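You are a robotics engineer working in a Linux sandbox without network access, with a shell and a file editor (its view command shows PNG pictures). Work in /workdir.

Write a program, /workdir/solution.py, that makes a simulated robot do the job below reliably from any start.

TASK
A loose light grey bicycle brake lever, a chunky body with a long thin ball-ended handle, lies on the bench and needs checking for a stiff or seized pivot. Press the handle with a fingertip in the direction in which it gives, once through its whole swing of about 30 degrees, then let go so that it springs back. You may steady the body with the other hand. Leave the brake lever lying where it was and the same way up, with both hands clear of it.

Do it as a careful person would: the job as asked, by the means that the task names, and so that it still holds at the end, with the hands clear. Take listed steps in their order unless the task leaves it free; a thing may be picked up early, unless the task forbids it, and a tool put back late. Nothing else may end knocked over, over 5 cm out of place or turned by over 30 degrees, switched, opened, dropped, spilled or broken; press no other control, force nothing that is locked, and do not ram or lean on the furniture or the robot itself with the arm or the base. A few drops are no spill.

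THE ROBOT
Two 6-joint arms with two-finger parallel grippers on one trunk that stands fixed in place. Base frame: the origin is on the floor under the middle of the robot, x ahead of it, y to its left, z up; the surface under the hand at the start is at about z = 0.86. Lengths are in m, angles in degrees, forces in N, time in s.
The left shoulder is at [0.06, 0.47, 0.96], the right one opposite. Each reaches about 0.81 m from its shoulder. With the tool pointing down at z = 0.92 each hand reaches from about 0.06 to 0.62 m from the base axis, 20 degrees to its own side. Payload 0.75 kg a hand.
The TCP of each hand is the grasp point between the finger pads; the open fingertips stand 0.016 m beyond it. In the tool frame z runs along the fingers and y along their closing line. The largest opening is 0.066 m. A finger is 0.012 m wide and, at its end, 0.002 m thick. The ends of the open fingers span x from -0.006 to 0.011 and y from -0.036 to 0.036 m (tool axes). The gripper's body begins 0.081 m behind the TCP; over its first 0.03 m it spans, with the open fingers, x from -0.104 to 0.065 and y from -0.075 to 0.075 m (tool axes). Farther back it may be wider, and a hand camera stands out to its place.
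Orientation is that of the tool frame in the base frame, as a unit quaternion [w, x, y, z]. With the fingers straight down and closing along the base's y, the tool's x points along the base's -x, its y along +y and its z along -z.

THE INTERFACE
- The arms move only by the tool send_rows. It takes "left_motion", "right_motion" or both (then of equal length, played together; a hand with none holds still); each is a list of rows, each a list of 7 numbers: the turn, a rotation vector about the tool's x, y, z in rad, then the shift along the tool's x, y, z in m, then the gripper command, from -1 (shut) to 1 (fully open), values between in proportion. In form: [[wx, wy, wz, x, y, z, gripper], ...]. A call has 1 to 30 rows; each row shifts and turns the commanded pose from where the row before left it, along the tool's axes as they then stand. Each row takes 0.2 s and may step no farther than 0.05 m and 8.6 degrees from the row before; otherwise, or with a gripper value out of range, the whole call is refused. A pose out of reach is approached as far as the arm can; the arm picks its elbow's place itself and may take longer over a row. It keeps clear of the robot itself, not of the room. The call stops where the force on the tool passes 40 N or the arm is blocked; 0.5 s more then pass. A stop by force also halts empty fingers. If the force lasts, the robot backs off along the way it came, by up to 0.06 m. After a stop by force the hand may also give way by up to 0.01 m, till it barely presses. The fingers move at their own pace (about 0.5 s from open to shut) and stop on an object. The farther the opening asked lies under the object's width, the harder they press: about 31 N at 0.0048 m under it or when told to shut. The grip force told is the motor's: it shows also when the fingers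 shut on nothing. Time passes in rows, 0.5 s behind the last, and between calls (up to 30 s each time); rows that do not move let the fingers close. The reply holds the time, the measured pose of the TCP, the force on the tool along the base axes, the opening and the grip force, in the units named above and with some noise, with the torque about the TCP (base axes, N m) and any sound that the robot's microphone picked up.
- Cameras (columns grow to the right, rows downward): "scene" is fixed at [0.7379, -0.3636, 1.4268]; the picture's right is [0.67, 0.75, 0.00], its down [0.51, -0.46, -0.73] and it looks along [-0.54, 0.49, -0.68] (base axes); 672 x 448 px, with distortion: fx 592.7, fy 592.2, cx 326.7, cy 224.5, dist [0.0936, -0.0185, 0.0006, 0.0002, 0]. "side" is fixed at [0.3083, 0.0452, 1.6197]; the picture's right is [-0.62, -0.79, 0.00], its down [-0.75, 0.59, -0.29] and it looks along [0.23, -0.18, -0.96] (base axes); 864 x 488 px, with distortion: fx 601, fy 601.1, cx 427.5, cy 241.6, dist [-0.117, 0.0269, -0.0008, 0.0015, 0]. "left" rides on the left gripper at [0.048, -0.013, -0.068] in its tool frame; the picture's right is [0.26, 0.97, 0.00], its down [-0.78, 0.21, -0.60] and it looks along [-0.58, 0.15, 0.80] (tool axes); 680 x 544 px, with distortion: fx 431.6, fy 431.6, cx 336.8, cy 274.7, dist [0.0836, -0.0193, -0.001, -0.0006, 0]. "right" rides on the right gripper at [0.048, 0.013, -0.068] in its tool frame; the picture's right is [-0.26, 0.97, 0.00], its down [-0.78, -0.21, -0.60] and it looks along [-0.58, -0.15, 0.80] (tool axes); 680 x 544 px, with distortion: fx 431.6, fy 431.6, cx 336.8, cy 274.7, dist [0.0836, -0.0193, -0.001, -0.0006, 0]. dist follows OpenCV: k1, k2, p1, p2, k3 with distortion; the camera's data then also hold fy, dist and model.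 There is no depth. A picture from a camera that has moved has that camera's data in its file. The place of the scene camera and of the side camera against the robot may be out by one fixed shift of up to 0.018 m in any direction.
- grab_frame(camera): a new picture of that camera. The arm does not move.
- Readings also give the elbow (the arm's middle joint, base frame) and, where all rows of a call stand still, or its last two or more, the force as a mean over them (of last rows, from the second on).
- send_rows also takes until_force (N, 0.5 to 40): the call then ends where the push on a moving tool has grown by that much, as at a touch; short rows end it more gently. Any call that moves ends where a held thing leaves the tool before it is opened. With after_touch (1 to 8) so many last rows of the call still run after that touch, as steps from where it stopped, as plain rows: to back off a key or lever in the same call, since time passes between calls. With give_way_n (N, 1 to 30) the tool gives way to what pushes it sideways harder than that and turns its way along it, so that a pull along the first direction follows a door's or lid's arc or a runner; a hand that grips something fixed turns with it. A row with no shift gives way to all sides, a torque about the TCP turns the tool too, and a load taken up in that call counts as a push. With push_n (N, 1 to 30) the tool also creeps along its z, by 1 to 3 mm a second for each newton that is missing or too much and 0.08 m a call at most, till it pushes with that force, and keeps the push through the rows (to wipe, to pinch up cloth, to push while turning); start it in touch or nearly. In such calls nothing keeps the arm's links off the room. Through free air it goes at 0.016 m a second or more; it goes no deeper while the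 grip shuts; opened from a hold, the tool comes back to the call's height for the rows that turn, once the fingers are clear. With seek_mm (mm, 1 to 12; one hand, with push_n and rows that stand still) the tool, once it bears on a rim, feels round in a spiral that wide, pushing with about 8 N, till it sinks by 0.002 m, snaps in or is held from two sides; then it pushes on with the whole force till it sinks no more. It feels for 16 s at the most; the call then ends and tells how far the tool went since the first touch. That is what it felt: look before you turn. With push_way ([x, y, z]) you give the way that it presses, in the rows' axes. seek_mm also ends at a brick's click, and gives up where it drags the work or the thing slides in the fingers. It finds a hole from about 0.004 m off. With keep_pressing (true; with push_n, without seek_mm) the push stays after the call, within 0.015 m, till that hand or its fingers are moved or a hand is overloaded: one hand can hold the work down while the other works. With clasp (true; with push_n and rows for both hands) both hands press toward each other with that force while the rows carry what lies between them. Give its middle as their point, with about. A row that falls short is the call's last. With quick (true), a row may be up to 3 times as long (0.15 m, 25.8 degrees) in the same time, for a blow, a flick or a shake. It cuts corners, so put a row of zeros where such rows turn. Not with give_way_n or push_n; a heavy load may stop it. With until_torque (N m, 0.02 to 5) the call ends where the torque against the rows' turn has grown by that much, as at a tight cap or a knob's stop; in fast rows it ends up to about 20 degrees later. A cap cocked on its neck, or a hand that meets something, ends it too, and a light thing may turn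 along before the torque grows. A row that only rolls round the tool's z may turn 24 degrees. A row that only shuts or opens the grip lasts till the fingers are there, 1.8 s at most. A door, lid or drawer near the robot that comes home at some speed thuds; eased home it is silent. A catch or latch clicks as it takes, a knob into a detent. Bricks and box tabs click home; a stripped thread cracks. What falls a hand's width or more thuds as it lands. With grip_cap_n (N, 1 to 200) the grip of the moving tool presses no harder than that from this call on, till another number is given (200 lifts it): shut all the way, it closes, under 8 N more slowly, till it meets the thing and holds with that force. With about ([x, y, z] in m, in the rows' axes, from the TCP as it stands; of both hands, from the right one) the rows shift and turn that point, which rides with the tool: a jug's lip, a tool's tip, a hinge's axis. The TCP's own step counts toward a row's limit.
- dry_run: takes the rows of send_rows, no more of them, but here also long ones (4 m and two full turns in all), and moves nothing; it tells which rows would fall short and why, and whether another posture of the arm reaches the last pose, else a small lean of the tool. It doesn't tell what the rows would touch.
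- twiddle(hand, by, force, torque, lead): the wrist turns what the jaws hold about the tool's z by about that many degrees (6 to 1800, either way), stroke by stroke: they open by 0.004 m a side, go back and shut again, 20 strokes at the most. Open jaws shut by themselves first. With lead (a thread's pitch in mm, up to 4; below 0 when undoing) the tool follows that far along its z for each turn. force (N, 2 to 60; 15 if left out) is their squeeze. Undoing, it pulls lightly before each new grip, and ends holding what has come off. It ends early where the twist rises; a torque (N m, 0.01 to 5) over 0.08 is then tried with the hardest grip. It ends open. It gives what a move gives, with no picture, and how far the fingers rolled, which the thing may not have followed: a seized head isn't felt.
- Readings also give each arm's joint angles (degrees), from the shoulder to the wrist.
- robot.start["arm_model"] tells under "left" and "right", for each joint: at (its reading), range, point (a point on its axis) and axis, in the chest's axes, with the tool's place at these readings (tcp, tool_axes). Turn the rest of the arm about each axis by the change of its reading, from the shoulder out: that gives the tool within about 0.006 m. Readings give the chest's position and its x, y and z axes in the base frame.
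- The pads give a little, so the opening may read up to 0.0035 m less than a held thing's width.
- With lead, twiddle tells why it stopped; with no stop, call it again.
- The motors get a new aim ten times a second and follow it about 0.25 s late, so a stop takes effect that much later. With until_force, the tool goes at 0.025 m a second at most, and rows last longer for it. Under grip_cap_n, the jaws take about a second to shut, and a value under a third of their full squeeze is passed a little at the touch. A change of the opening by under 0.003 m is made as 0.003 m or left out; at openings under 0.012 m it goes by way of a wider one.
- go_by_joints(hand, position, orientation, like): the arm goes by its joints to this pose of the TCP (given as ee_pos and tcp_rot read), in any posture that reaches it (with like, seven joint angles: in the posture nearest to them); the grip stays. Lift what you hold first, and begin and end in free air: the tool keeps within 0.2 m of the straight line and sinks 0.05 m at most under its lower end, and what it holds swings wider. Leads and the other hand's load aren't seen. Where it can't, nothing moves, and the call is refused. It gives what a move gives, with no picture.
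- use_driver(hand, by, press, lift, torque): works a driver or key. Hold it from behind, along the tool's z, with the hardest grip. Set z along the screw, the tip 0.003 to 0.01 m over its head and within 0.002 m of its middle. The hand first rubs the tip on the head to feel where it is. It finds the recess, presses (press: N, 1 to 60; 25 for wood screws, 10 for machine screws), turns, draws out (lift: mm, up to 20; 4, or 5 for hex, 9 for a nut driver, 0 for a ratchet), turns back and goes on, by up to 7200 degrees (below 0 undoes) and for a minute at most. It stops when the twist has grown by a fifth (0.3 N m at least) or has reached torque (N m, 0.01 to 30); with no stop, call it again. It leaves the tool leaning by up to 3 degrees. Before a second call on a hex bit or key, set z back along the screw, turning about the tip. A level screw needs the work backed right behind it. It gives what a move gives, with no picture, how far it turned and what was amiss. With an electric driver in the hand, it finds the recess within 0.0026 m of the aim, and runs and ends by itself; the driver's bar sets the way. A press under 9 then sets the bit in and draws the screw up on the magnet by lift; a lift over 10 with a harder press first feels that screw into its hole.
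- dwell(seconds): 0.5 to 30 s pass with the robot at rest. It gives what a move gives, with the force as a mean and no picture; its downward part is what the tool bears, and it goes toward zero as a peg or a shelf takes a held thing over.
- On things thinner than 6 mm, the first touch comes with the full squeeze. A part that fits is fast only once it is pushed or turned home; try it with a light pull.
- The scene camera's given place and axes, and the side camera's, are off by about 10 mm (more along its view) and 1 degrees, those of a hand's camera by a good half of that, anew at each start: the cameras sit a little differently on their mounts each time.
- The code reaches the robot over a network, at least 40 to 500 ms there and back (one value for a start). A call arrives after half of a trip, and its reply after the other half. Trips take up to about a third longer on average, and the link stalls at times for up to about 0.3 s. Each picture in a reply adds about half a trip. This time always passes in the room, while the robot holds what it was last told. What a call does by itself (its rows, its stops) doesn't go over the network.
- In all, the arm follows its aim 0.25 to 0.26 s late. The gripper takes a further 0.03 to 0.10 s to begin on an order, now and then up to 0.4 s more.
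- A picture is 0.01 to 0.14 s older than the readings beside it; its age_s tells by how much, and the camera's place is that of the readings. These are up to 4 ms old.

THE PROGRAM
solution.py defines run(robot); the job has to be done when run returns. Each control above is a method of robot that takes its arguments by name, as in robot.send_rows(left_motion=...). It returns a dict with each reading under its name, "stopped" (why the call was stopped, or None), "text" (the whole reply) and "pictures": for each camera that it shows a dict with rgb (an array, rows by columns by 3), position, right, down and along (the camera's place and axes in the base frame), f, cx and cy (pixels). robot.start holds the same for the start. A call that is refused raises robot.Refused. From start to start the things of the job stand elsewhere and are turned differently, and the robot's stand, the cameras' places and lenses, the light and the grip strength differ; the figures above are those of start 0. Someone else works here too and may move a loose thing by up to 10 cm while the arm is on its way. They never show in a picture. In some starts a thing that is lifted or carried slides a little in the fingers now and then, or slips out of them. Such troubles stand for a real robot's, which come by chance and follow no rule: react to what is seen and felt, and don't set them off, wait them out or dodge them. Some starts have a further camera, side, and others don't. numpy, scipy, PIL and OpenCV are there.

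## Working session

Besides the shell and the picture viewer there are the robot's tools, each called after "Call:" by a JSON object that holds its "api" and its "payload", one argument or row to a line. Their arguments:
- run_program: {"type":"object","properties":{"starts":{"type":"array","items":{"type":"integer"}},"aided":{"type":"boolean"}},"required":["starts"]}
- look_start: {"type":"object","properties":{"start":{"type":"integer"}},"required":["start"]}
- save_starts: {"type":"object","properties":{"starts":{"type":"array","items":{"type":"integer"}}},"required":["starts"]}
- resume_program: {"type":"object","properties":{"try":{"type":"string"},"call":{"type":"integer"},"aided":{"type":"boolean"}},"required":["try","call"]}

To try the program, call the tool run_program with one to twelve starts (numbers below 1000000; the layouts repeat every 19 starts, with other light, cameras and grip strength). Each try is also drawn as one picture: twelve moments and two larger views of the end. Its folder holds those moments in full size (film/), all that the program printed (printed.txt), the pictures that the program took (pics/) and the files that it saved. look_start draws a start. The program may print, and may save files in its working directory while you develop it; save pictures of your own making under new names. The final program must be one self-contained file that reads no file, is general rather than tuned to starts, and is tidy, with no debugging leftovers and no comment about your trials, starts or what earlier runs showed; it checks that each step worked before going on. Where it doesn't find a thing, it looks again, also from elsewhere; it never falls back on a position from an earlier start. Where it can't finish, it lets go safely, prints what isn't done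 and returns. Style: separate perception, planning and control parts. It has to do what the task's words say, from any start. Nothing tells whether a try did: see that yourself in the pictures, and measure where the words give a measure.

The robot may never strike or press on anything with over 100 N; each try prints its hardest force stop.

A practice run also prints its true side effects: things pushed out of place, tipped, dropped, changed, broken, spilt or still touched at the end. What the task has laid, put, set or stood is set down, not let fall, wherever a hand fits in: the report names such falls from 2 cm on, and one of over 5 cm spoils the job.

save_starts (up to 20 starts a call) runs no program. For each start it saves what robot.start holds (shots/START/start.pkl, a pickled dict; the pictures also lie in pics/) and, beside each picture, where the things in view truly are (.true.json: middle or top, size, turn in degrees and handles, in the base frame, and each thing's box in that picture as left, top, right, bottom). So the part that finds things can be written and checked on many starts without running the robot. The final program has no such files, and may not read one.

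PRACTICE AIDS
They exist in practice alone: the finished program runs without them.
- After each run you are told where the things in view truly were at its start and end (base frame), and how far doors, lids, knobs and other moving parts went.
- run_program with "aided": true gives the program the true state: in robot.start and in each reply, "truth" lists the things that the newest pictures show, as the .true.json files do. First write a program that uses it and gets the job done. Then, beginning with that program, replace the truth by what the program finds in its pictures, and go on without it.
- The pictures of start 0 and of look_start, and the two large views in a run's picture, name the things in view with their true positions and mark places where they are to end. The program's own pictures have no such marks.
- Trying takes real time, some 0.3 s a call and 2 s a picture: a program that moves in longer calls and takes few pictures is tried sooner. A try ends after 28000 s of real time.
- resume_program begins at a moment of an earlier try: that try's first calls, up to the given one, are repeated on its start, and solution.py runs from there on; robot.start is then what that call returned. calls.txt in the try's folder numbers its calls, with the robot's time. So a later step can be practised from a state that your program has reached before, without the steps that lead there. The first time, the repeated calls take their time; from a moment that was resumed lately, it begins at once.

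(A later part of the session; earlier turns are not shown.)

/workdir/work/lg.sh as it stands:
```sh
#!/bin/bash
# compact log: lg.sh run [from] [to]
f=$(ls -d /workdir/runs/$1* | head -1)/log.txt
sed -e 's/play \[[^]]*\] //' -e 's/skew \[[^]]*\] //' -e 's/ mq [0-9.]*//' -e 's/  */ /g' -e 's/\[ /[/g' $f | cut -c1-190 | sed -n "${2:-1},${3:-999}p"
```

Call:
{"api": "run_program", "payload": {
  "starts": [1542,1140,2882],
  "aided": true
}}

```text
start 1542: the program ran to its end; ended at 148 s after 114 calls; force stops 0; side effects: none; picture: runs/028_start1542/film.png
truly, at the start (base frame, m): brake lever arm middle [0.549, -0.008, 0.903], turned to -0.0 degrees (shut 0.0, open 30.0); brake lever middle [0.48, 0.05, 0.882], turned -90.0 degrees; sanding block middle [0.64, -0.23, 0.875], turned -170.0 degrees; right bench drawer middle [0.524, -0.25, 0.723], slid to 0.0 (shut 0.0, open 0.34); spanner middle [0.63, 0.22, 0.864], turned -96.0 degrees; scooter wheel middle [0.71, 0.0, 0.885], turned -180.0 degrees; short mudguard middle [0.44, -0.55, 0.886], turned -92.0 degrees
truly, at the end (base frame, m): brake lever arm middle [0.547, -0.009, 0.903], turned to -0.0 degrees (shut 0.0, open 30.0); brake lever middle [0.478, 0.048, 0.882], turned -90.0 degrees; short mudguard middle [0.44, -0.55, 0.886], turned -92.0 degrees; sanding block middle [0.64, -0.23, 0.875], turned -170.0 degrees; spanner middle [0.63, 0.22, 0.864], turned -96.0 degrees; right bench drawer middle [0.524, -0.25, 0.723], slid to 0.0 (shut 0.0, open 0.34); cross screwdriver middle [0.61, 0.46, 0.875], turned -85.0 degrees; nut middle [0.69, 0.32, 0.864], turned -140.0 degrees; hex key middle [0.71, 0.26, 0.862], turned -110.0 degrees; nut middle [0.69, 0.355, 0.864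], turned -160.0 degrees; nut middle [0.69, 0.39, 0.864], turned -180.0 degrees
truly, parts that move: brake lever arm turns from 0 (shut) to 30 (open) degrees: -0 at the start, -0 to 30 on the way, -0 at the end; right bench drawer slides from 0 (shut) to 340 (open) mm: 0 at the start, 0 to 0 on the way, 0 at the end
trouble: the left hand's camera lost sight of the lever
The handle gave 30 degrees.
The handle sprang back.
The lever lies where it was.

start 1140: the program ran to its end; ended at 156 s after 126 calls; force stops 0; side effects: none; picture: runs/028_start1140/film.png
truly, at the start (base frame, m): brake lever arm middle [0.549, -0.059, 0.903], turned to -0.0 degrees (shut 0.0, open 30.0); brake lever middle [0.48, 0.0, 0.882], turned -90.0 degrees; spanner middle [0.63, 0.17, 0.864], turned -96.0 degrees; sanding block middle [0.64, -0.28, 0.875], turned -170.0 degrees; right bench drawer middle [0.524, -0.3, 0.723], slid to 0.0 (shut 0.0, open 0.34); hex key middle [0.71, 0.21, 0.862], turned -110.0 degrees; nut middle [0.69, 0.27, 0.864], turned -140.0 degrees; scooter wheel middle [0.71, -0.05, 0.885], turned 180.0 degrees; nut middle [0.69, 0.305, 0.864], turned -160.0 degrees; cross screwdriver middle [0.61, 0.41, 0.875], turned -85.0 degrees; hub nut middle [0.77, 0.095, 0.944], turned 180.0 degrees; short mudguard middle [0.44, -0.6, 0.886], turned -92.0 degrees; nut middle [0.69, 0.34, 0.864], turned 180.0 degrees; wheel hub middle [0.77, 0.095, 0.909], turned 180.0 degrees
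truly, at the end (base frame, m): brake lever arm middle [0.546, -0.06, 0.903], turned to -0.0 degrees (shut 0.0, open 30.0); brake lever middle [0.477, -0.002, 0.882], turned -90.0 degrees; sanding block middle [0.64, -0.28, 0.875], turned -170.0 degrees; spanner middle [0.63, 0.17, 0.864], turned -96.0 degrees; right bench drawer middle [0.524, -0.3, 0.723], slid to 0.0 (shut 0.0, open 0.34); short mudguard middle [0.44, -0.6, 0.886], turned -92.0 degrees; cross screwdriver middle [0.61, 0.41, 0.875], turned -85.0 degrees; nut middle [0.69, 0.27, 0.864], turned -140.0 degrees; nut middle [0.69, 0.305, 0.864], turned -160.0 degrees; hex key middle [0.71, 0.21, 0.862], turned -110.0 degrees; nut middle [0.69, 0.34, 0.864], turned 180.0 degrees
truly, parts that move: brake lever arm turns from 0 (shut) to 30 (open) degrees: -0 at the start, -0 to 30 on the way, -0 at the end; right bench drawer slides from 0 (shut) to 340 (open) mm: 0 at the start, 0 to 0 on the way, 0 at the end; gauge needle turns from 0 (shut) to 240 (open) degrees: -0 at the start, -0 to -0 on the way, -0 at the end
trouble: the left hand's camera lost sight of the lever
trouble: the left hand's camera lost sight of the lever
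The handle gave 29 degrees.
The handle sprang back.
The lever lies where it was.

start 2882: the program ran to its end; ended at 140 s after 98 calls; force stops 0; side effects: none; picture: runs/028_start2882/film.png
truly, at the start (base frame, m): brake lever arm middle [0.549, -0.009, 0.903], turned to -0.0 degrees (shut 0.0, open 30.0); brake lever middle [0.48, 0.05, 0.882], turned -90.0 degrees; spanner middle [0.63, 0.22, 0.864], turned -96.0 degrees; sanding block middle [0.64, -0.23, 0.875], turned -170.0 degrees; right bench drawer middle [0.524, -0.25, 0.723], slid to 0.0 (shut 0.0, open 0.34); hex key middle [0.71, 0.26, 0.862], turned -110.0 degrees; scooter wheel middle [0.71, 0.0, 0.885], turned 180.0 degrees; nut middle [0.69, 0.32, 0.864], turned -140.0 degrees
truly, at the end (base frame, m): brake lever arm middle [0.549, -0.01, 0.903], turned to -0.0 degrees (shut 0.0, open 30.0); brake lever middle [0.479, 0.048, 0.882], turned -90.0 degrees; short mudguard middle [0.44, -0.55, 0.886], turned -92.0 degrees; sanding block middle [0.64, -0.23, 0.875], turned -170.0 degrees; spanner middle [0.63, 0.22, 0.864], turned -96.0 degrees; right bench drawer middle [0.524, -0.25, 0.723], slid to 0.0 (shut 0.0, open 0.34); cross screwdriver middle [0.61, 0.46, 0.875], turned -85.0 degrees
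truly, parts that move: brake lever arm turns from 0 (shut) to 30 (open) degrees: -0 at the start, -0 to 30 on the way, -0 at the end; right bench drawer slides from 0 (shut) to 340 (open) mm: 0 at the start, 0 to 0 on the way, 0 at the end; gauge needle turns from 0 (shut) to 240 (open) degrees: -0 at the start, -0 to -0 on the way, -0 at the end
The handle gave 31 degrees.
The handle sprang back.
The lever lies where it was.
```

```bash
cd /workdir/work && cp bak/final1.py ../solution.py; for r in 028_start1542 028_start1140; do echo $r; ./lg.sh $r | grep -B5 -A2 FAILED | cut -c1-165; done; grep -h -o "look[0-9]* l  x[0-9] .* q [0-9. ]*n[0-9]*" ../runs/028_start1542/log.txt | awk '{print $1,$(NF-2),$(NF-1),$NF}' | tr '\n' ';'
```

```text
028_start1542
t40 l move<steer<line_up<hold<steady_bod err [-0.5 1.8 -6.8] 0.6 wd 0.554 F [2. -2. 6.] w 65.8 
 look8 l x1 [443.3 31.7 859.1] yaw -34.4 sw 0.0 q 0.75 0.74 n328 tip [1.9 35.1 32.7] c -35.1 T (-0.0, [0.453, 0.051, 0.882], -125.0, 0)
t41 l move<steer<line_up<hold<steady_bod err [0. 1.9 -1.8] 0.6 wd 0.556 F [6. -5. -6.] w 65.8 
 look9 l x1 [443.6 31.5 859.8] yaw -34.5 sw 0.0 q 0.77 0.64 n321 tip [2.5 35.5 38.3] c -35.1 T (-0.0, [0.453, 0.051, 0.882], -125.0, 0)
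t43 l move<steer<hold<steady_body<press_ err [0.5 0.9 5.8] 0.3 wd 0.555 F [-14. 15. 5.] w 65.8 
 look10 l FAILED x1 [444. 29.5 864. ] yaw -29.5 sw 0.0 q 0.38 0.07 n159 tip [11.7 31.8 14.2] c -41.1 T (-0.0, [0.453, 0.047, 0.887], -125.0, 17)
 look11 l FAILED x9 [444. 30.8 864.3] yaw -29.8 sw 0.0 q 0.37 0.11 n160 tip [11.7 30.9 13.7] c -40.5 T (-0.0, [0.453, 0.047, 0.887], -125.0, 17)
TROUBLE the left hand's camera lost sight of the lever
t46 l back_out<back_off<find<steady_body err [3.5 -0.7 3. ] 0.7 wd 0.554 F [16. -17. -0.] w 65.8 
028_start1140
t36 l move<hold<steady_body<press_handle err [-0.7 1.6 0.9] 0.2 wd 0.553 F [-15. 17. -4.] w 66.0 
 look6 l x1 [420. 4.8 859.4] yaw -26.5 sw 0.0 q 0.79 0.88 n404 tip [-8. 37.5 80.8] c -34.3 T (-0.0, [0.427, 0.024, 0.882], -114.0, 0)
t38 l move<steer<line_up<hold<steady_bod err [-1.4 0.5 0.2] 0.7 wd 0.549 F [-5. 4. 3.] w 66.0 
 look7 l x1 [420.4 5. 859.4] yaw -26.5 sw 0.0 q 0.84 0.91 n373 tip [1.9 33.9 38.7] c -34.5 T (-0.0, [0.427, 0.024, 0.882], -114.0, 0)
t39 l move<steer<hold<steady_body<press_ err [-0.3 -0.7 6.5] 0.5 wd 0.551 F [-10. 14. 8.] w 66.0 
 look8 l FAILED x1 [422.9 2.3 865.3] yaw -23.9 sw 0.0 q 0.50 0.12 n213 tip [8.9 30.4 13.4] c -38.8 T (-0.0, [0.429, 0.02, 0.887], -116.0, 17)
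 look9 l FAILED x9 [423. 2.1 865.4] yaw -23.9 sw 0.0 q 0.51 0.16 n222 tip [8.9 30.4 13.4] c -38.7 T (-0.0, [0.429, 0.02, 0.887], -116.0, 17)
TROUBLE the left hand's camera lost sight of the lever
t42 l back_out<back_off<find<steady_body err [-1. 1.6 -4.1] 0.3 wd 0.551 F [3. -4. -6.] w 66.0 
--
t54 l move<steer<line_up<hold<bring<stea err [0.4 -4.5 1.5] 0.4 wd 0.551 F [19. -20. 0.] w 66.0 
 look13 l x1 [417.7 8.8 859.8] yaw -27.1 sw 0.0 q 0.77 0.82 n337 tip [6.1 30.5 40.4] c -34.8 T (-0.0, [0.424, 0.027, 0.882], -115.0, 0)
t55 l move<steer<line_up<hold<bring<stea err [-0.7 0.7 -0.5] 0.3 wd 0.546 F [18. -21. -0.] w 66.0 
 look14 l x1 [417.5 8.6 859.4] yaw -26.9 sw 0.0 q 0.85 0.90 n369 tip [3. 35. 38.7] c -35.5 T (-0.0, [0.424, 0.027, 0.882], -115.0, 0)
t56 l move<steer<hold<bring<steady_body< err [1.5 0.7 6. ] 0.9 wd 0.545 F [2. -2. 9.] w 66.0 
 look15 l FAILED x1 [419.3 11.4 866.4] yaw -22.7 sw 0.0 q 0.21 0.27 n110 tip [12.3 27.7 11.1] c -38.9 T (-0.0, [0.426, 0.023, 0.887], -114.0, 17)
 look16 l FAILED x9 [419.3 7.2 865. ] yaw -21.3 sw 0.0 q 0.32 0.07 n134 tip [12.5 31.6 13. ] c -41.2 T (-0.0, [0.426, 0.023, 0.887], -114.0, 17)
TROUBLE the left hand's camera lost sight of the lever
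t60 l back_out<back_off<find<steady_body err [0.1 0.8 0.2] 0.2 wd 0.553 F [1. -2. -9.] w 66.0 
look0 0.93 0.96 n352;look1 0.84 0.99 n350;look2 0.92 1.00 n334;look3 0.88 0.99 n374;look4 0.87 0.99 n342;look5 0.76 0.79 n279;look6 0.76 0.89 n415;look7 0.78 0.68 n327;look8 0.75 0.74 n328;look9 0.77 0.64 n321;look12 0.95 0.94 n408;look13 0.78 0.84 n384;look14 0.79 0.68 n343;look15 0.77 0.77 n381;look16 0.74 0.83 n373;look17 0.71 0.74 n351;look18 0.62 0.86 n296;look19 0.66 0.77 n300;look23 0.66 0.93 n316;look25 0.72 0.88 n344;look27 0.67 0.88 n331;look29 0.75 0.78 n347;look31 0.75 0.68 n329;look33 0.75 0.64 n322;look35 0.76 0.66 n333;look37 0.70 0.67 n317;look39 0.77 0.69 n342;look40 0.97 0.93 n425;look41 0.96 0.93 n424;look42 0.97 0.93 n441;look43 0.96 0.98 n363;look44 0.92 1.00 n312;look45 0.91 1.00 n336;look46 0.78 0.99 n341;look47 0.79 0.95 n312;look48 0.87 0.99 n334;look49 0.89 0.85 n344;
```

```bash
cd /workdir; cmp solution.py work/bak/final1.py && echo same; wc solution.py; ls work; ls | head -50
```

```text
same
 1126  5460 48377 solution.py
bak
clr.py
dbg.py
e2.py
exp_common.py
exp_half.py
exp_probe.py
fitf.py
fitm.py
geo.py
hs.py
inj.py
jp.py
jp2.py
jp3.py
kfit.py
lg.sh
lib.py
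mk.sh
model.pkl
o1.py
old_p0.py
old_p1.py
old_p2.py
old_p3.py
old_p4.py
p0_head.py
p1_perc.py
p2_plan.py
p3_ctrl.py
p4_job.py
seq.py
sfm.pkl
sfm.py
sheet.py
sheet_scene.png
sheet_side.png
ss.py
st.sh
t1.py
t2.py
t3.py
t4.py
tmc.py
tp2.py
tplan.py
vg.py
vg2.py
wid.py
x1.py
x2.py
x3.py
x4.py
x5.py
x6.py
x7.py
x_ctrl.py
z.png
z1.png
pics
runs
shots
solution.py
start0
work
```

```bash
cd /workdir/work; cat p0_head.py p2_plan.py p3_ctrl.py
```

```text
"""Check the pivot of a loose brake lever: steady its body, press its handle once, let go.

Parts: geometry and models, perception, planning, control, and the job itself.
Lengths are in metres and angles in degrees unless a name says otherwise.
"""
from contextlib import suppress
from dataclasses import dataclass, replace

import cv2
import numpy as np
from scipy.spatial.transform import Rotation

# ----------------------------------------------------------------------------
# Geometry and models
# ----------------------------------------------------------------------------

BENCH_Z = 0.86
UP = np.array([0.0, 0.0, 1.0])
FULL_OPENING = 0.066
SWING = 30.0


class Trouble(Exception):
    """A step of the job did not work."""


class StiffPivot(Exception):
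    """The handle does not move as it should, so pressing it again would only force it."""


def rotation(vector):
    return cv2.Rodrigues(np.radians(vector, dtype=float))[0]


def rotation_vector(matrix):
    return Rotation.from_matrix(matrix).as_rotvec(degrees=True)


def about_z(angle):
    return rotation(UP * angle)


def unit(vector):
    return np.asarray(vector, float) / np.linalg.norm(vector)


def wrapped(angle):
    return (angle + 180.0) % 360.0 - 180.0


def bearing(vector):
    return np.degrees(np.arctan2(vector[1], vector[0]))


@dataclass(frozen=True)
class Pose:
    p: np.ndarray
    R: np.ndarray

    def __matmul__(self, other):
        return Pose(self.p + self.R @ other.p, self.R @ other.R)

    def inverse(self):
        return Pose(-self.R.T @ self.p, self.R.T)

    def apply(self, points):
        return np.asarray(points) @ self.R.T + self.p

    def shifted(self, shift):
        return Pose(self.p + shift, self.R)

    def backed(self, distance):
        return self.shifted(-distance * self.R[:, 2])


def framed(position, axes):
    """The pose with that origin and those three axes."""
    return Pose(np.array(position, float), Rotation.from_matrix(np.transpose(axes)).as_matrix())


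def ring(centre, axis, radius):
    axis = unit(axis)
    u = unit(np.cross(axis, UP if abs(axis[2]) < 0.9 else (1, 0, 0)))
    t = np.linspace(0, 2 * np.pi, 16, endpoint=False)[:, None]
    return np.asarray(centre) + radius * (np.cos(t) * u + np.sin(t) * np.cross(axis, u))


def cylinder(a, b, radius):
    axis = np.subtract(b, a)
    return np.vstack([ring(a, axis, radius), ring(b, axis, radius)])


def prism(outline, low, high):
    return np.array([(x, y, z) for z in (low, high) for x, y in outline])


# The lever as convex pieces, in millimetres. Its frame has the origin on the bench
# under the pivot, x from the clamp tube toward the tip of the plate's wing and z up.
# The handle gives clockwise as seen from above, away from the wing.
PLATE = np.array([(-35.7, 10.6), (-34.4, 1.6), (-22.0, -8.3), (-14.3, -12.0), (-6.7, -11.5),
                  (1.5, 12.8), (8.1, 19.2), (30.5, 19.5), (40.3, 22.9), (45.2, 31.9),
                  (39.6, 43.1), (26.9, 50.5), (14.4, 53.9), (3.4, 54.1), (-12.2, 49.6),
                  (-20.5, 44.6), (-28.3, 32.8)])
HANDLE_ROOT = np.array([(-19.6, 2.4), (-14.1, 14.2), (-1.7, 14.2), (22.2, 2.2), (34.3, -6.9),
                        (29.7, -16.4), (19.6, -17.0), (5.2, -13.6), (-14.9, -5.1)])
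ROD_START, ROD_END = np.array([27.4, -9.7, 34.1]), np.array([127.0, -76.1, 54.4])
ROD_WAY = unit(ROD_END - ROD_START)
BODY = [piece / 1000 for piece in (
    prism(PLATE[[0, 1, 2, 3, 4, 5, 6, 14, 15, 16]], 22.9, 28.6),
    prism(PLATE[6:15], 22.9, 28.6),
    cylinder((-29.9, 37.7, 13.7), (-35.6, 1.1, 13.9), 12.2),
    cylinder((23.6, 37.2, 0.5), (23.6, 37.2, 31.9), 7.6),
    cylinder((0, 0, 0.5), (0, 0, 24), 5.6),
    cylinder((27.4, 45.8, 30.1), (39.8, 40.2, 39.8), 3.9),
    cylinder((37.7, 40.1, 37.2), (44.7, 26.6, 40.4), 2.9),
    cylinder((44.5, 25.9, 38.8), (44.5, 25.9, 43.3), 3.8))]
HANDLE = [piece / 1000 for piece in (
    prism(HANDLE_ROOT, 29.9, 35.5),
    cylinder(ROD_START, ROD_END - 34 * ROD_WAY, 4.5),
    cylinder(ROD_END - 34 * ROD_WAY, ROD_END - 19 * ROD_WAY, 6.7),
    np.vstack([cylinder(ROD_END - 19 * ROD_WAY, ROD_END - 3.3 * ROD_WAY, 9.6),
               ring(ROD_END, ROD_WAY, 6.0)]))]
FINGERTIP = np.array([0.0054, 0.0, 0.0154])


def lever_pieces(swing):
    turn = about_z(-swing)
    return BODY + [piece @ turn.T for piece in HANDLE]


def finger_pieces(opening, length=0.04):
    """Both fingers in the tool frame, from their tips back by that length."""
    tip = np.array([(x, y, 15.4) for x in (0.5, 10.3) for y in (-0.5, 1.1)]) / 1000
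    back = np.array([(x, y, -24.0) for x in (-12.7, 18.6) for y in (2.8, 17.0)]) / 1000
    finger = np.vstack([tip, tip + (back - tip) * length / 0.0394]) + (0, opening / 2, 0)
    return [finger, finger * (1, -1, 1)]


@dataclass(frozen=True)
class Lever:
    """Where the lever lies, and how far its handle is pressed."""
    place: np.ndarray
    yaw: float
    swing: float = 0.0

    @property
    def pose(self):
        return Pose(self.place, about_z(self.yaw))

    def is_near(self, other, distance, angle):
        return (np.linalg.norm((self.place - other.place)[:2]) < distance
                and abs(wrapped(self.yaw - other.yaw)) < angle)


class Arm:
    """The kinematics of one arm, from the model that the robot gives of itself."""
    JOINTS = [0, 1, 3, 4, 5, 6]
    ELBOW = 2

    def __init__(self, model, chest, rest):
        self.start = np.array(model["at"])[self.JOINTS]
        self.limits = np.array(model["range"])[self.JOINTS].T
        self.axes = [chest.R @ unit(model["axis"][joint]) for joint in self.JOINTS]
        self.points = chest.apply(model["point"])[self.JOINTS]
        self.tool = chest @ framed(model["tcp"], model["tool_axes"])
        self.shoulder, self.wrist = self.points[1], self.tool.inverse().apply(self.points[4])
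        self.rest, self.rest_angles = rest, wrapped(self.inverse(rest, self.start))

    def forward(self, angles):
        """The tool's pose, and its shift and turn for each degree of each joint."""
        link, joints = Pose(np.zeros(3), np.eye(3)), []
        for axis, point, change in zip(self.axes, self.points, angles - self.start):
            joints.append((link.R @ axis, link.apply(point)))
            turn = rotation(axis * change)
            link = link @ Pose(point - turn @ point, turn)
        tool = link @ self.tool
        axes, points = np.array(joints).transpose(1, 0, 2)
        return tool, np.hstack([np.radians(np.cross(axes, tool.p - points)), axes]).T

    def inverse(self, pose, angles):
        """The joint angles for a pose, sought from these angles on."""
        for _ in range(40):
            tool, jacobian = self.forward(angles)
            miss = [*(pose.p - tool.p), *rotation_vector(pose.R @ tool.R.T)]
            change = np.linalg.lstsq(jacobian, miss, rcond=None)[0]
            angles = angles + change * 12 / max(abs(change).max(), 12)
            angles[self.ELBOW] = max(angles[self.ELBOW], 15)
            if abs(change).max() < 0.005:
                break
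        return angles

    def posture(self, pose):
        """The joint angles for a pose, as the arm gets there from its rest without winding its wrist round."""
        return self.inverse(pose, self.rest_angles)

    def within_limits(self, angles, margin):
        return np.clip(angles, self.limits[0] + margin, self.limits[1] - margin)

    def stretch(self, pose):
        """How far the wrist is from the shoulder."""
        return np.linalg.norm(pose.apply(self.wrist) - self.shoulder)

    def reaches(self, poses, stretch):
        """Whether the arm can go through these poses in turn, with room to spare in its joints."""
        if max(map(self.stretch, poses)) > stretch:
            return False
        angles = self.posture(poses[0])
        for pose in poses:
            angles = self.inverse(pose, angles)
            if (self.within_limits(angles, 8) != angles).any():
                return False
        return True


# ----------------------------------------------------------------------------
# Planning
# ----------------------------------------------------------------------------

WORK_AREA, WORK_EXTENT = np.array([0.48, 0.03, BENCH_Z]), 0.35
SEARCH_SPOTS = [WORK_AREA + (x, y, 0) for x in (0.0, -0.12, 0.1) for y in (0.0, 0.15, -0.15)]

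# Toward full stretch the joints' friction reads as a large force, which would stop the arm.
PUSHING_STRETCH, EASY_STRETCH, FULL_STRETCH, UTMOST_STRETCH = 0.49, 0.555, 0.57, 0.59
# How far the lever is slid toward the robot from where it lay, and how far it is turned.
EASY_SLIDE, UTMOST_SLIDE, LEAST_TURN = 0.07, 0.12, 12


def tool_pose(place, heading, lean, x_way, point=FINGERTIP):
    """The tool with that point of it at a place, leaning from the vertical toward a heading."""
    z = about_z(heading) @ rotation((0, -lean, 0)) @ -UP
    y = unit(np.cross(z, x_way))
    axes = np.column_stack([np.cross(y, z), y, z])
    return Pose(np.asarray(place) - axes @ point, axes)


def way(heading):
    return about_z(heading)[:, 0]


@dataclass(frozen=True, eq=False)
class Grip:
    """A hold of the left hand on the body, in the lever's frame."""
    pose: Pose
    opening: float
    width: float
    leeway: tuple


# The pads alone cannot bear the spring, so the steadying grip works like a spanner: the side of one
# finger bears on the end of the clamp tube, that of the other on the cable eye at the wing's tip.
STEADYING_GRIP = Grip(tool_pose((0.0084, 0.0302, 0.0118), -35, 12, way(55)),
                      FULL_OPENING, 0.057, (0.0015, 0.002, 0.003))
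# For sliding the lever, a grip across the plate and one on the tube's ends reach farther.
GRIPS = (STEADYING_GRIP,
         Grip(tool_pose((-0.0114, 0.0174, 0.010), 12, 32, way(12)), FULL_OPENING, 0.055, (0.002, 0.003, 0.005)),
         Grip(tool_pose((-0.033, 0.0196, 0.011), -9, 38, way(-9)), 0.060, 0.0375, (0.004, 0.005, 0.004)))
# A slanting grip on the tube reaches farthest, but it tips the lever a little.
SLANTING_GRIP = Grip(tool_pose((-0.033, 0.0196, 0.013), -32, 38, way(-9)), 0.054, 0.0385, (0.004, 0.004, 0.004))

# The right hand straddles the handle's thick end and presses with the pad of its far fingertip.
# It leans along the handle, so that the pad stands upright and the handle cannot slide off it.
# To spare its wrist, it turns only half as far as the handle.
PRESS_OPENING = 0.046
PAD = np.array([FINGERTIP[0], PRESS_OPENING / 2 - 0.007, -0.005])
PRESS_SPOT = (ROD_END - 27 * ROD_WAY) / 1000
PRESS_HEADING, PRESS_LEAN, HAND_TURN = 136.0, 34.0, 0.5
PRESS_LEEWAY = (0.004, 0.005, 0.004)
CLEAR_OF_HANDLE = -7.0
# The left arm yields to the spring, so the handle turns farther on the bench than on its pivot.
STROKE = SWING + 16
RUN_IN = 0.028

REST = {"left": tool_pose((0.33, 0.24, 1.02), 0, 30, way(0)),
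        "right": tool_pose((0.35, -0.27, 1.02), 55, 25, way(125))}


def finger_at(turn):
    """The right hand in the lever's frame, with its pad carried round the pivot by that angle."""
    heading = PRESS_HEADING - HAND_TURN * turn
    return tool_pose(about_z(-turn) @ PRESS_SPOT, heading, PRESS_LEAN, way(heading), PAD)


def within_reach(arm, pose):
    """A pose in free air, drawn in toward the shoulder till the arm gets there easily."""
    while arm.stretch(pose) > EASY_STRETCH:
        pose = pose.shifted(-0.003 * way(bearing(pose.p - arm.shoulder)))
    return pose


def view_pose(arm, spot):
    """The left hand's camera over a spot on the bench."""
    heading = bearing(spot - arm.shoulder) + 28
    return within_reach(arm, tool_pose((*spot[:2], BENCH_Z + 0.125), heading, 40, way(heading)))


def standoff(arm, pose, height=0.04):
    """Clear above the lever, from where the fingers can come in to a pose."""
    return within_reach(arm, pose.backed(RUN_IN).shifted(height * UP))


def choose_slide(arm, lever, goal):
    """A grip and how far it takes the lever: to the goal, or to a stage from which another grip does."""
    def reaching(grips, stretch, *levers):
        return [grip for grip in grips if arm.reaches([each.pose @ grip.pose for each in levers], stretch)]

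    stages = [Lever(place, lever.yaw + share * wrapped(goal.yaw - lever.yaw))
              for place in (goal.place, lever.place) for share in (1, 0.5, 0.25, 0.75)]
    for grips, stretch in ((GRIPS, EASY_STRETCH), (GRIPS, FULL_STRETCH),
                           ((*GRIPS, SLANTING_GRIP), FULL_STRETCH), ((*GRIPS, SLANTING_GRIP), UTMOST_STRETCH)):
        for stage in stages:
            usable = reaching(grips, stretch, lever, stage)
            if usable and reaching(grips, stretch, stage, goal):
                return usable[0], stage
    raise Trouble("the lever is out of the left hand's reach")


def choose_work_place(left, right, lever, first_seen):
    """The nearest place at which both hands can work, keeping away from the bench's front edge.

    By preference the lever is turned a little the way its handle swings: that side has to be
    free in any case, and it makes room for the fingertip on the other.
    """
    def toward_edge(shift):
        return first_seen.place[0] - lever.place[0] - shift[0] if shift[0] < 0 else 0

    def cost(move):
        shift, turn = move
        return (shift @ shift / 0.05 ** 2 + (max(toward_edge(shift) - EASY_SLIDE, 0) / 0.01) ** 2
                + (turn / 30) ** 2 + 10 * (turn < LEAST_TURN))

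    shifts = [np.array([x, y, 0.0]) for x in np.arange(0, -0.181, -0.01) for y in np.arange(-0.2, 0.201, 0.01)]
    moves = [(shift, turn) for shift in shifts if toward_edge(shift) < UTMOST_SLIDE for turn in range(-90, 121, 6)]
    poses = STEADYING_GRIP.pose, finger_at(CLEAR_OF_HANDLE), finger_at(STROKE)
    for shift, turn in sorted(moves, key=cost):
        work = Lever(lever.place + shift, lever.yaw - turn)
        hold, first, last = (work.pose @ pose for pose in poses)
        if (right.stretch(last) < PUSHING_STRETCH and left.reaches([hold], EASY_STRETCH)
                and right.reaches([first, last], EASY_STRETCH)):
            return work
    raise Trouble("there is no place nearby at which both hands reach the lever")


def shares(*needed_steps):
    count = max(1, int(np.ceil(max(needed_steps))))
    return np.arange(1, count + 1) / count


def straight_path(start, end, step, turn_step):
    shift, turn = end.p - start.p, rotation_vector(start.R.T @ end.R)
    return [Pose(start.p + share * shift, start.R @ rotation(share * turn))
            for share in shares(np.linalg.norm(shift) / step, np.linalg.norm(turn) / turn_step)]


def joint_path(arm, angles, end):
    change = arm.posture(end) - angles
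    distance = np.linalg.norm(end.p - arm.forward(angles)[0].p)
    return [arm.forward(angles + share * change)[0] for share in shares(distance / 0.02, abs(change).max() / 6)]


def sliding_path(start, end):
    shift, turn = end.place - start.place, wrapped(end.yaw - start.yaw)
    return [Lever(start.place + share * shift, start.yaw + share * turn)
            for share in shares(np.linalg.norm(shift) / 0.005, abs(turn) / 2)]


def pressing_arc(first, now, pivot, angle):
    """Poses that carry the pad on round the pivot by that angle, at the height that it had at first."""
    start, spoke = first.apply(PAD), now.apply(PAD) - pivot
    path = []
    for share in shares(angle / 1.5):
        pad = pivot + about_z(-share * angle) @ spoke
        axes = about_z(HAND_TURN * wrapped(bearing(pad - pivot) - bearing(start - pivot))) @ first.R
        path.append(Pose((*pad[:2], start[2]) - axes @ PAD, axes))
    return path


# ----------------------------------------------------------------------------
# Control
# ----------------------------------------------------------------------------

# The joints are soft and have friction. TRAIL is how far each comes to rest from its command
# after its angle has risen and after it has fallen. A load strains it further.
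TRAIL = np.array([(-0.15, -0.65, -0.6, -0.15, 0.0, -0.1), (0.2, 1.8, 0.5, 0.3, 0.45, 0.25)])
TRAIL_SPREAD = np.array([0.4, 0.7, 0.7, 0.4, 0.5, 0.4])
NO_STRAIN = np.zeros(6)


class Link:
    """The robot with its latest readings and the poses that its hands were last told."""

    def __init__(self, robot):
        self.robot, self.reply = robot, robot.start
        self.aims = self.poses()
        self.grips = {name: 1.0 for name in self.aims}

    def poses(self):
        return {name: Pose(np.array(self.reply[f"{name}_ee_pos"]),
                           Rotation.from_quat(np.roll(self.reply[f"{name}_tcp_rot"], -1)).as_matrix())
                for name in ("left", "right")}

    def picture(self, camera):
        return self.robot.grab_frame(camera=camera)["pictures"][camera]

    def send(self, name, aims):
        """Lead one hand's command through these poses; tells whether it got to the end unstopped."""
        poses = [self.aims[name]]
        for aim in aims:
            poses += straight_path(poses[-1], aim, 0.04, 8)
        for first in range(0, len(poses) - 1, 30):
            part = poses[first:first + 31]
            steps = [before.inverse() @ after for before, after in zip(part, part[1:])]
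            rows = [[*np.radians(rotation_vector(step.R)).tolist(), *step.p.tolist(), self.grips[name]]
                    for step in steps]
            self.reply = self.robot.send_rows(**{f"{name}_motion": rows})
            if self.reply["stopped"] or "out of reach" in self.reply["text"]:
                self.aims = self.poses()
                return False
            self.aims[name] = part[-1]
        return True


class Hand:
    """One arm, steered by its readings and its own camera."""

    def __init__(self, link, name, parts):
        start = link.robot.start
        self.link, self.name = link, name
        self.arm = Arm(start["arm_model"][name], framed(start["chest position"], start["chest axes"]), REST[name])
        self.eye = Eye(start["pictures"][name], self.pose, self.opening, parts)
        self.trail, self.strain = TRAIL.copy(), NO_STRAIN

    @property
    def pose(self):
        return self.link.poses()[self.name]

    @property
    def opening(self):
        return self.link.reply[f"{self.name}_width"]

    @property
    def squeeze(self):
        return self.link.reply[f"{self.name}_finger_force"]

    @property
    def angles(self):
        return self.arm.inverse(self.pose, np.array(self.link.reply[f"{self.name}_joint angles"])[Arm.JOINTS])

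    @property
    def on_lever(self):
        return self.eye.on_lever(self.pose)

    def carried(self, held):
        """Where the lever is if the hand still has that pose on it."""
        pose = self.eye.levelled(self.pose) @ held.inverse()
        return Lever(pose.p, bearing(pose.R[:, 0]))

    def play(self):
        """How far friction and weight hold each joint from its command."""
        angles = self.angles
        return angles - self.arm.inverse(self.link.aims[self.name], angles) + self.strain

    def shortfall(self, goal):
        """How far each joint is from where that pose needs it."""
        return self.arm.inverse(goal, self.angles) - self.angles

    def follow(self, path, strain=NO_STRAIN, learn=False):
        """Move along a path, leading the joints by their trail and strain; tells whether it went unstopped."""
        angles = anchor = self.angles
        play = np.clip(self.play(), TRAIL[0] - TRAIL_SPREAD, TRAIL[1] + TRAIL_SPREAD)
        trend, aims = np.zeros(6), []
        for pose, share in zip(path, shares(len(path))):
            angles = self.arm.within_limits(self.arm.inverse(pose, angles), 2)
            moved = abs(angles - anchor) > 0.1
            trend, anchor = np.where(moved, angles - anchor, trend), np.where(moved, angles, anchor)
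            play = np.select([trend > 0, trend < 0], self.trail, play)
            aims.append(self.arm.forward(angles - play + self.strain + share * (strain - self.strain))[0])
        unstopped = self.link.send(self.name, aims + aims[-1:])
        self.strain = strain if unstopped else NO_STRAIN
        if learn and unstopped:
            found = np.clip(self.play(), TRAIL - TRAIL_SPREAD, TRAIL + TRAIL_SPREAD)
            self.trail = np.where([trend > 0, trend < 0], found, self.trail)
        return unstopped

    def move(self, goal, step=0.01, learn=False):
        return self.follow(straight_path(self.pose, goal, step, 5), learn=learn)

    def travel(self, goal):
        """A long move through free air."""
        for _ in range(2):
            if self.follow(joint_path(self.arm, self.angles, goal)):
                break
        if np.linalg.norm(self.pose.p - goal.p) > 0.04:
            raise Trouble(f"the {self.name} arm was held up on its way")

    def set_fingers(self, opening, rows=5):
        self.link.grips[self.name] = 2 * opening / FULL_OPENING - 1
        self.link.send(self.name, [self.link.aims[self.name]] * rows)

    def search(self, spot):
        return self.eye.search(self.link.picture(self.name), self.opening, spot)

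    def look(self, doubt, guess=None):
        if not self.eye.track(self.link.picture(self.name), self.opening, guess or self.eye.lever, doubt):
            raise Trouble(f"the {self.name} hand's camera lost sight of the lever")
        return self.eye.lever

    def steer(self, pose, leeway):
        """Go to a pose in the lever's frame, to within about that leeway along the tool's axes."""
        for allowance in (1.0, 1.2, 1.4, 1.6, 1.8, 2.0):
            goal = self.eye.reading_for(pose)
            self.move(goal, learn=True)
            if goal.inverse().apply(self.pose.p)[2] < -RUN_IN / 2:
                raise Trouble(f"the {self.name} hand's fingers came down on the lever")
            self.look(AT_REST)
            if max(abs(pose.inverse().apply(self.on_lever.p)) / leeway) < allowance:
                return
        raise Trouble(f"the {self.name} hand did not get to its place at the lever")

    def line_up(self, pose, leeway):
        """Stand just clear of the lever, with the fingers pointing at a pose in its frame."""
        self.steer(pose.backed(RUN_IN), np.multiply(leeway, (1, 1, 2)))

    def back_out(self):
        """Leave the lever along the fingers and then upward; tells whether the hand got clear."""
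        start = self.pose
        turn, end = start.backed(RUN_IN), standoff(self.arm, start)
        path = straight_path(start, turn, 0.01, 5) + straight_path(turn, end, 0.01, 5)
        return self.follow(path) or self.move(end)
```

```bash
cd /workdir/work; cat p4_job.py; cat mk.sh st.sh lg.sh sheet.py
```

```text
# ----------------------------------------------------------------------------
# The job
# ----------------------------------------------------------------------------

ONTO_BENCH = -0.002 * UP
# How far under the body's width the fingers are set. A lasting firm squeeze would twist
# the body out of the steadying grip, so there they only cage it.
FIRM_SQUEEZE, CAGE_SQUEEZE = 0.006, 0.002
MOST_SLIP = 10.0
SWING_LEEWAY = 2.5


class Stroke:
    """The right fingertip at the handle, while the left hand holds the body and watches the swing.

    The right hand's camera sees the handle alone, so its lever is one at rest that turns with the handle.
    """

    def __init__(self, left, right):
        self.left, self.right = left, right
        self.first, self.goal = right.eye.reading_for(finger_at(CLEAR_OF_HANDLE)), right.pose
        self.way_back = []
        self.farthest = left.look(UNDER_LOAD).swing

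    @property
    def swing(self):
        return self.left.eye.lever.swing

    @property
    def is_through(self):
        return self.farthest > SWING - SWING_LEEWAY

    @property
    def slip(self):
        """How far the body has turned in the left hand."""
        return rotation_vector(self.left.on_lever.R @ STEADYING_GRIP.pose.R.T)[2]

    @property
    def gap(self):
        """The angle from the fingertip to the handle."""
        return wrapped(bearing(self.right.on_lever.apply(PAD)) - bearing(PRESS_SPOT))

    def advance(self, angle):
        """Carry the fingertip round the pivot by that angle and look."""
        left, right, held = self.left, self.right, self.left.on_lever
        self.way_back.insert(0, (right.pose, right.strain))
        path = pressing_arc(self.first, right.pose, right.eye.lever.place, angle)
        right.follow(path, right.strain + 0.8 * right.shortfall(self.goal))
        self.goal = path[-1]
        turn = max(-self.gap, 0)
        right.look(ON_THE_MOVE, replace(right.eye.lever, yaw=right.eye.lever.yaw - turn))
        left.look(UNDER_LOAD, replace(left.carried(held), swing=min(self.swing + turn * SWING / STROKE, SWING)))
        self.farthest = max(self.farthest, self.swing)

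    def press(self):
        """Press, in ever shorter steps, till the handle is at its stop."""
        stalls = 0
        while stalls < 3:
            reached = self.farthest
            self.advance(np.clip(2 * (SWING - self.swing), 3, 9) + max(self.gap, 0))
            stalls = stalls + 1 if self.farthest < reached + 0.5 else 0
            if (stalls > 0 and self.farthest > SWING - 0.7) or (stalls > 1 and self.is_through):
                return
            if self.gap < -6 or self.swing < reached - 5:
                raise Trouble(f"the handle got away from the fingertip at {reached:.0f} degrees")
        if self.slip > MOST_SLIP:
            raise Trouble(f"the body turned in the left hand at {self.farthest:.0f} degrees")
        raise StiffPivot(f"the handle gave only {self.farthest:.0f} degrees")

    def let_go(self):
        """Draw the fingertip back the way it came."""
        for pose, strain in self.way_back:
            self.right.follow(straight_path(self.right.pose, pose, 0.006, 5), strain)


class Job:
    def __init__(self, robot):
        self.link = Link(robot)
        self.left = Hand(self.link, "left", (BODY_PIECES, HANDLE_PIECES))
        self.right = Hand(self.link, "right", (HANDLE_PIECES,))
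        self.first_seen = self.home = self.work = self.grip = None
        self.moved = False
        self.near_lever = set()

    def overview(self):
        """The lever as a fixed camera sees it, or None."""
        for camera in ("scene", "side"):
            if camera in self.link.robot.start["pictures"]:
                lever = locate_lever(self.link.picture(camera), WORK_AREA, WORK_EXTENT)
                if lever:
                    return lever
        return None

    def likely_spots(self):
        if self.left.eye.lever:
            yield self.left.eye.lever.place
        for _ in range(2):
            lever = self.overview()
            if lever:
                self.first_seen = self.first_seen or lever
                yield lever.place
            self.left.travel(self.left.arm.rest)
        yield from SEARCH_SPOTS

    def find(self):
        """With both hands off the lever, look for it with the left hand's camera from wherever it may show."""
        self.withdraw(self.right)
        self.back_off(self.left)
        for spot in self.likely_spots():
            self.left.travel(view_pose(self.left.arm, spot))
            if self.left.search(spot):
                self.first_seen = self.first_seen or self.left.eye.lever
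                return self.left.eye.lever
        raise Trouble("the brake lever was not found")

    def back_off(self, hand):
        """Let go, and draw a hand back from the lever along its fingers."""
        if hand is self.left and self.grip:
            hand.set_fingers(self.grip.opening)
            self.grip = None
        if hand in self.near_lever and hand.back_out():
            self.near_lever.remove(hand)

    def withdraw(self, hand):
        self.back_off(hand)
        if np.linalg.norm(hand.pose.p - hand.arm.rest.p) > 0.04:
            hand.travel(hand.arm.rest)

    def holds(self, grip):
        return (self.grip is grip and self.left.squeeze > 1.5 and abs(self.left.opening - grip.width) < 0.004
                and np.linalg.norm(self.left.on_lever.p - grip.pose.p) < 0.012)

    def hold(self, grip):
        """Have the body in the left hand by that grip."""
        if self.holds(grip):
            return
        left = self.left
        self.back_off(left)
        left.set_fingers(grip.opening, rows=1)
        left.move(standoff(left.arm, left.eye.reading_for(grip.pose)), step=0.015)
        left.look(AT_REST)
        self.near_lever.add(left)
        left.line_up(grip.pose, grip.leeway)
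        if not self.moved and not (self.home and self.home.is_near(left.eye.lever, 0.03, 180)):
            self.home = left.eye.lever
        left.steer(grip.pose, grip.leeway)
        self.grip = grip
        left.set_fingers(grip.width - FIRM_SQUEEZE)
        if grip is STEADYING_GRIP:
            left.set_fingers(left.opening - CAGE_SQUEEZE, rows=3)
        left.look(AT_REST)
        if not self.holds(grip):
            raise Trouble("the left hand did not get a good hold of the body")

    def slide(self, goal):
        """Slide the held lever over the bench."""
        left, held = self.left, self.left.on_lever
        self.moved = True
        goal = replace(goal, place=np.append(goal.place[:2], self.home.place[2]) + ONTO_BENCH)
        left.follow([left.eye.reading_for(held, lever) for lever in sliding_path(left.eye.lever, goal)])
        left.look(AT_REST, left.carried(held))

    def bring(self, goal, distance, angle):
        """Slide the lever to within about that distance and angle of a goal, changing grips if need be."""
        for allowance in (1.0, 1.0, 1.3, 1.7, 2.0, 2.0):
            grip, stage = choose_slide(self.left.arm, self.left.eye.lever, goal)
            self.hold(self.grip if self.grip and self.left.eye.lever.is_near(goal, 0.02, 8) else grip)
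            self.slide(stage)
            if self.left.eye.lever.is_near(goal, allowance * distance, allowance * angle):
                return
        raise Trouble("the lever could not be slid into place")

    def steady_body(self):
        """Bring the lever to where both hands can work, and hold it there."""
        left, lever = self.left, self.find()
        if not self.moved:
            self.work = choose_work_place(left.arm, self.right.arm, lever, self.first_seen)
        self.bring(self.work, 0.01, 3)
        self.hold(STEADYING_GRIP)

    def set_fingertip(self):
        """Put the right hand's far fingertip behind the handle."""
        right, pose = self.right, finger_at(CLEAR_OF_HANDLE)
        self.back_off(right)
        right.set_fingers(PRESS_OPENING, rows=1)
        right.eye.lever, right.eye.skew = self.left.eye.lever, np.zeros(3)
        right.travel(standoff(right.arm, right.eye.reading_for(pose)))
        right.look(FIRST_LOOK)
        self.near_lever.add(right)
        right.line_up(pose, PRESS_LEEWAY)
        right.steer(pose, PRESS_LEEWAY)

    def press_handle(self):
        """Press the handle through its swing and let go of it."""
        retry(self.steady_body, 4)
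        retry(self.set_fingertip, 2)
        stroke = Stroke(self.left, self.right)
        try:
            stroke.press()
        except Trouble:
            if not stroke.is_through:
                raise
        finally:
            stroke.let_go()
        print(f"The handle gave {stroke.farthest:.0f} degrees.")

    def check_return(self):
        self.find()
        swing = self.left.look(UNDER_LOAD).swing
        if swing > SWING_LEEWAY:
            raise StiffPivot(f"the handle sprang back only to {swing:.0f} degrees")
        print("The handle sprang back.")

    def put_back(self):
        if not self.home:
            return
        self.find()
        self.bring(self.home, 0.004, 2)
        self.back_off(self.left)
        if not self.left.look(AT_REST).is_near(self.home, 0.012, 5):
            raise Trouble("the lever does not lie quite where it was")
        print("The lever lies where it was.")


def retry(step, tries):
    for _ in range(tries - 1):
        with suppress(Trouble):
            return step()
    return step()


def run(robot):
    job = Job(robot)

    def attempt(what, step, tries):
        try:
            retry(step, tries)
        except (Trouble, StiffPivot, robot.Refused) as trouble:
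            print(f"Not done: {what}: {trouble}")
            return False
        return True

    if attempt("pressing the handle", job.press_handle, 3):
        attempt("seeing the handle spring back", job.check_return, 2)
    attempt("putting the lever back", job.put_back, 4)
    attempt("taking the right hand clear", lambda: job.withdraw(job.right), 2)
    attempt("taking the left hand clear", lambda: job.withdraw(job.left), 2)
#!/bin/bash
cd /workdir/work
cat p0_head.py p1_perc.py p2_plan.py p3_ctrl.py p4_job.py > lib.py
if [ "$1" = final ]; then cp lib.py ../solution.py; else cat lib.py dbg.py > ../solution.py; fi
python3 -c "import ast;ast.parse(open('/workdir/solution.py').read())" && python3 -m pyflakes lib.py 2>/dev/null; wc -l lib.py
#!/bin/bash
# stroke summary of a run
python3 - "$@" <<'PY'
import sys,glob,re
for a in sys.argv[1:]:
  for d in sorted(glob.glob(f'/workdir/runs/{a}*')):
    print(d.split('/')[-1]); L=open(d+'/log.txt').read().split('\n'); mv=r=l=None
    sq=lambda s:re.sub(r'\s+',' ',s).replace('[ ','[').replace(' ]',']')
    g=lambda p,s:(re.search(p,s) or [0,''])[1]
    for i,x in enumerate(L):
        if 'advance' in x and x[0]=='t': mv=x
        elif ' look' in x:
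            if re.search(r'look\d+ r',x): r=x
            else: l=x
            if 'FAILED' in x: print(sq(x)[:110])
        elif x.strip().startswith('by '):
            print(sq(x.split('strain')[0]),'| T',g(r'T \(([-\d.]+)',l),'tilt',g(r'(\d+)\)$',l),'ry',g(r'yaw ([-\d.]+)',r),'ly',g(r'yaw ([-\d.]+)',l),'err',sq(g(r'err (\[.*?\])',mv)),'F',sq(g(r' F (\[.*?\])',mv)),'Mz',g(r'([-\d.]+)\] 0\.0',mv),'w',g(r'\] (0\.0\d*)',mv),'thud'*('thud' in mv),'STOP'*('stopped' in mv))
        elif 'TROUBLE' in x or 'fingers l' in x and float(x.split()[3])>3 or 'work' in x[:5] or 'stopped' in x: print(sq(x)[:60],g(r'(stopped.{70})',x))
PY
#!/bin/bash
# compact log: lg.sh run [from] [to]
f=$(ls -d /workdir/runs/$1* | head -1)/log.txt
sed -e 's/play \[[^]]*\] //' -e 's/skew \[[^]]*\] //' -e 's/ mq [0-9.]*//' -e 's/  */ /g' -e 's/\[ /[/g' $f | cut -c1-190 | sed -n "${2:-1},${3:-999}p"
import sys,glob,cv2,numpy as np
d=glob.glob(f'/workdir/runs/{sys.argv[1]}*')[0]; fs=sorted(glob.glob(d+'/ov*.jpg'))
if len(sys.argv)>2: fs=[fs[int(k)] for k in sys.argv[2:]]
n=4 if len(fs)>6 else 3; w=1600//n
ims=[cv2.resize(cv2.imread(f),(w,int(w*.8)),interpolation=cv2.INTER_AREA) for f in fs]
while len(ims)%n: ims.append(ims[0]*0)
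cv2.imwrite('/workdir/work/z.png',np.vstack([np.hstack(ims[r:r+n]) for r in range(0,len(ims),n)]))
```

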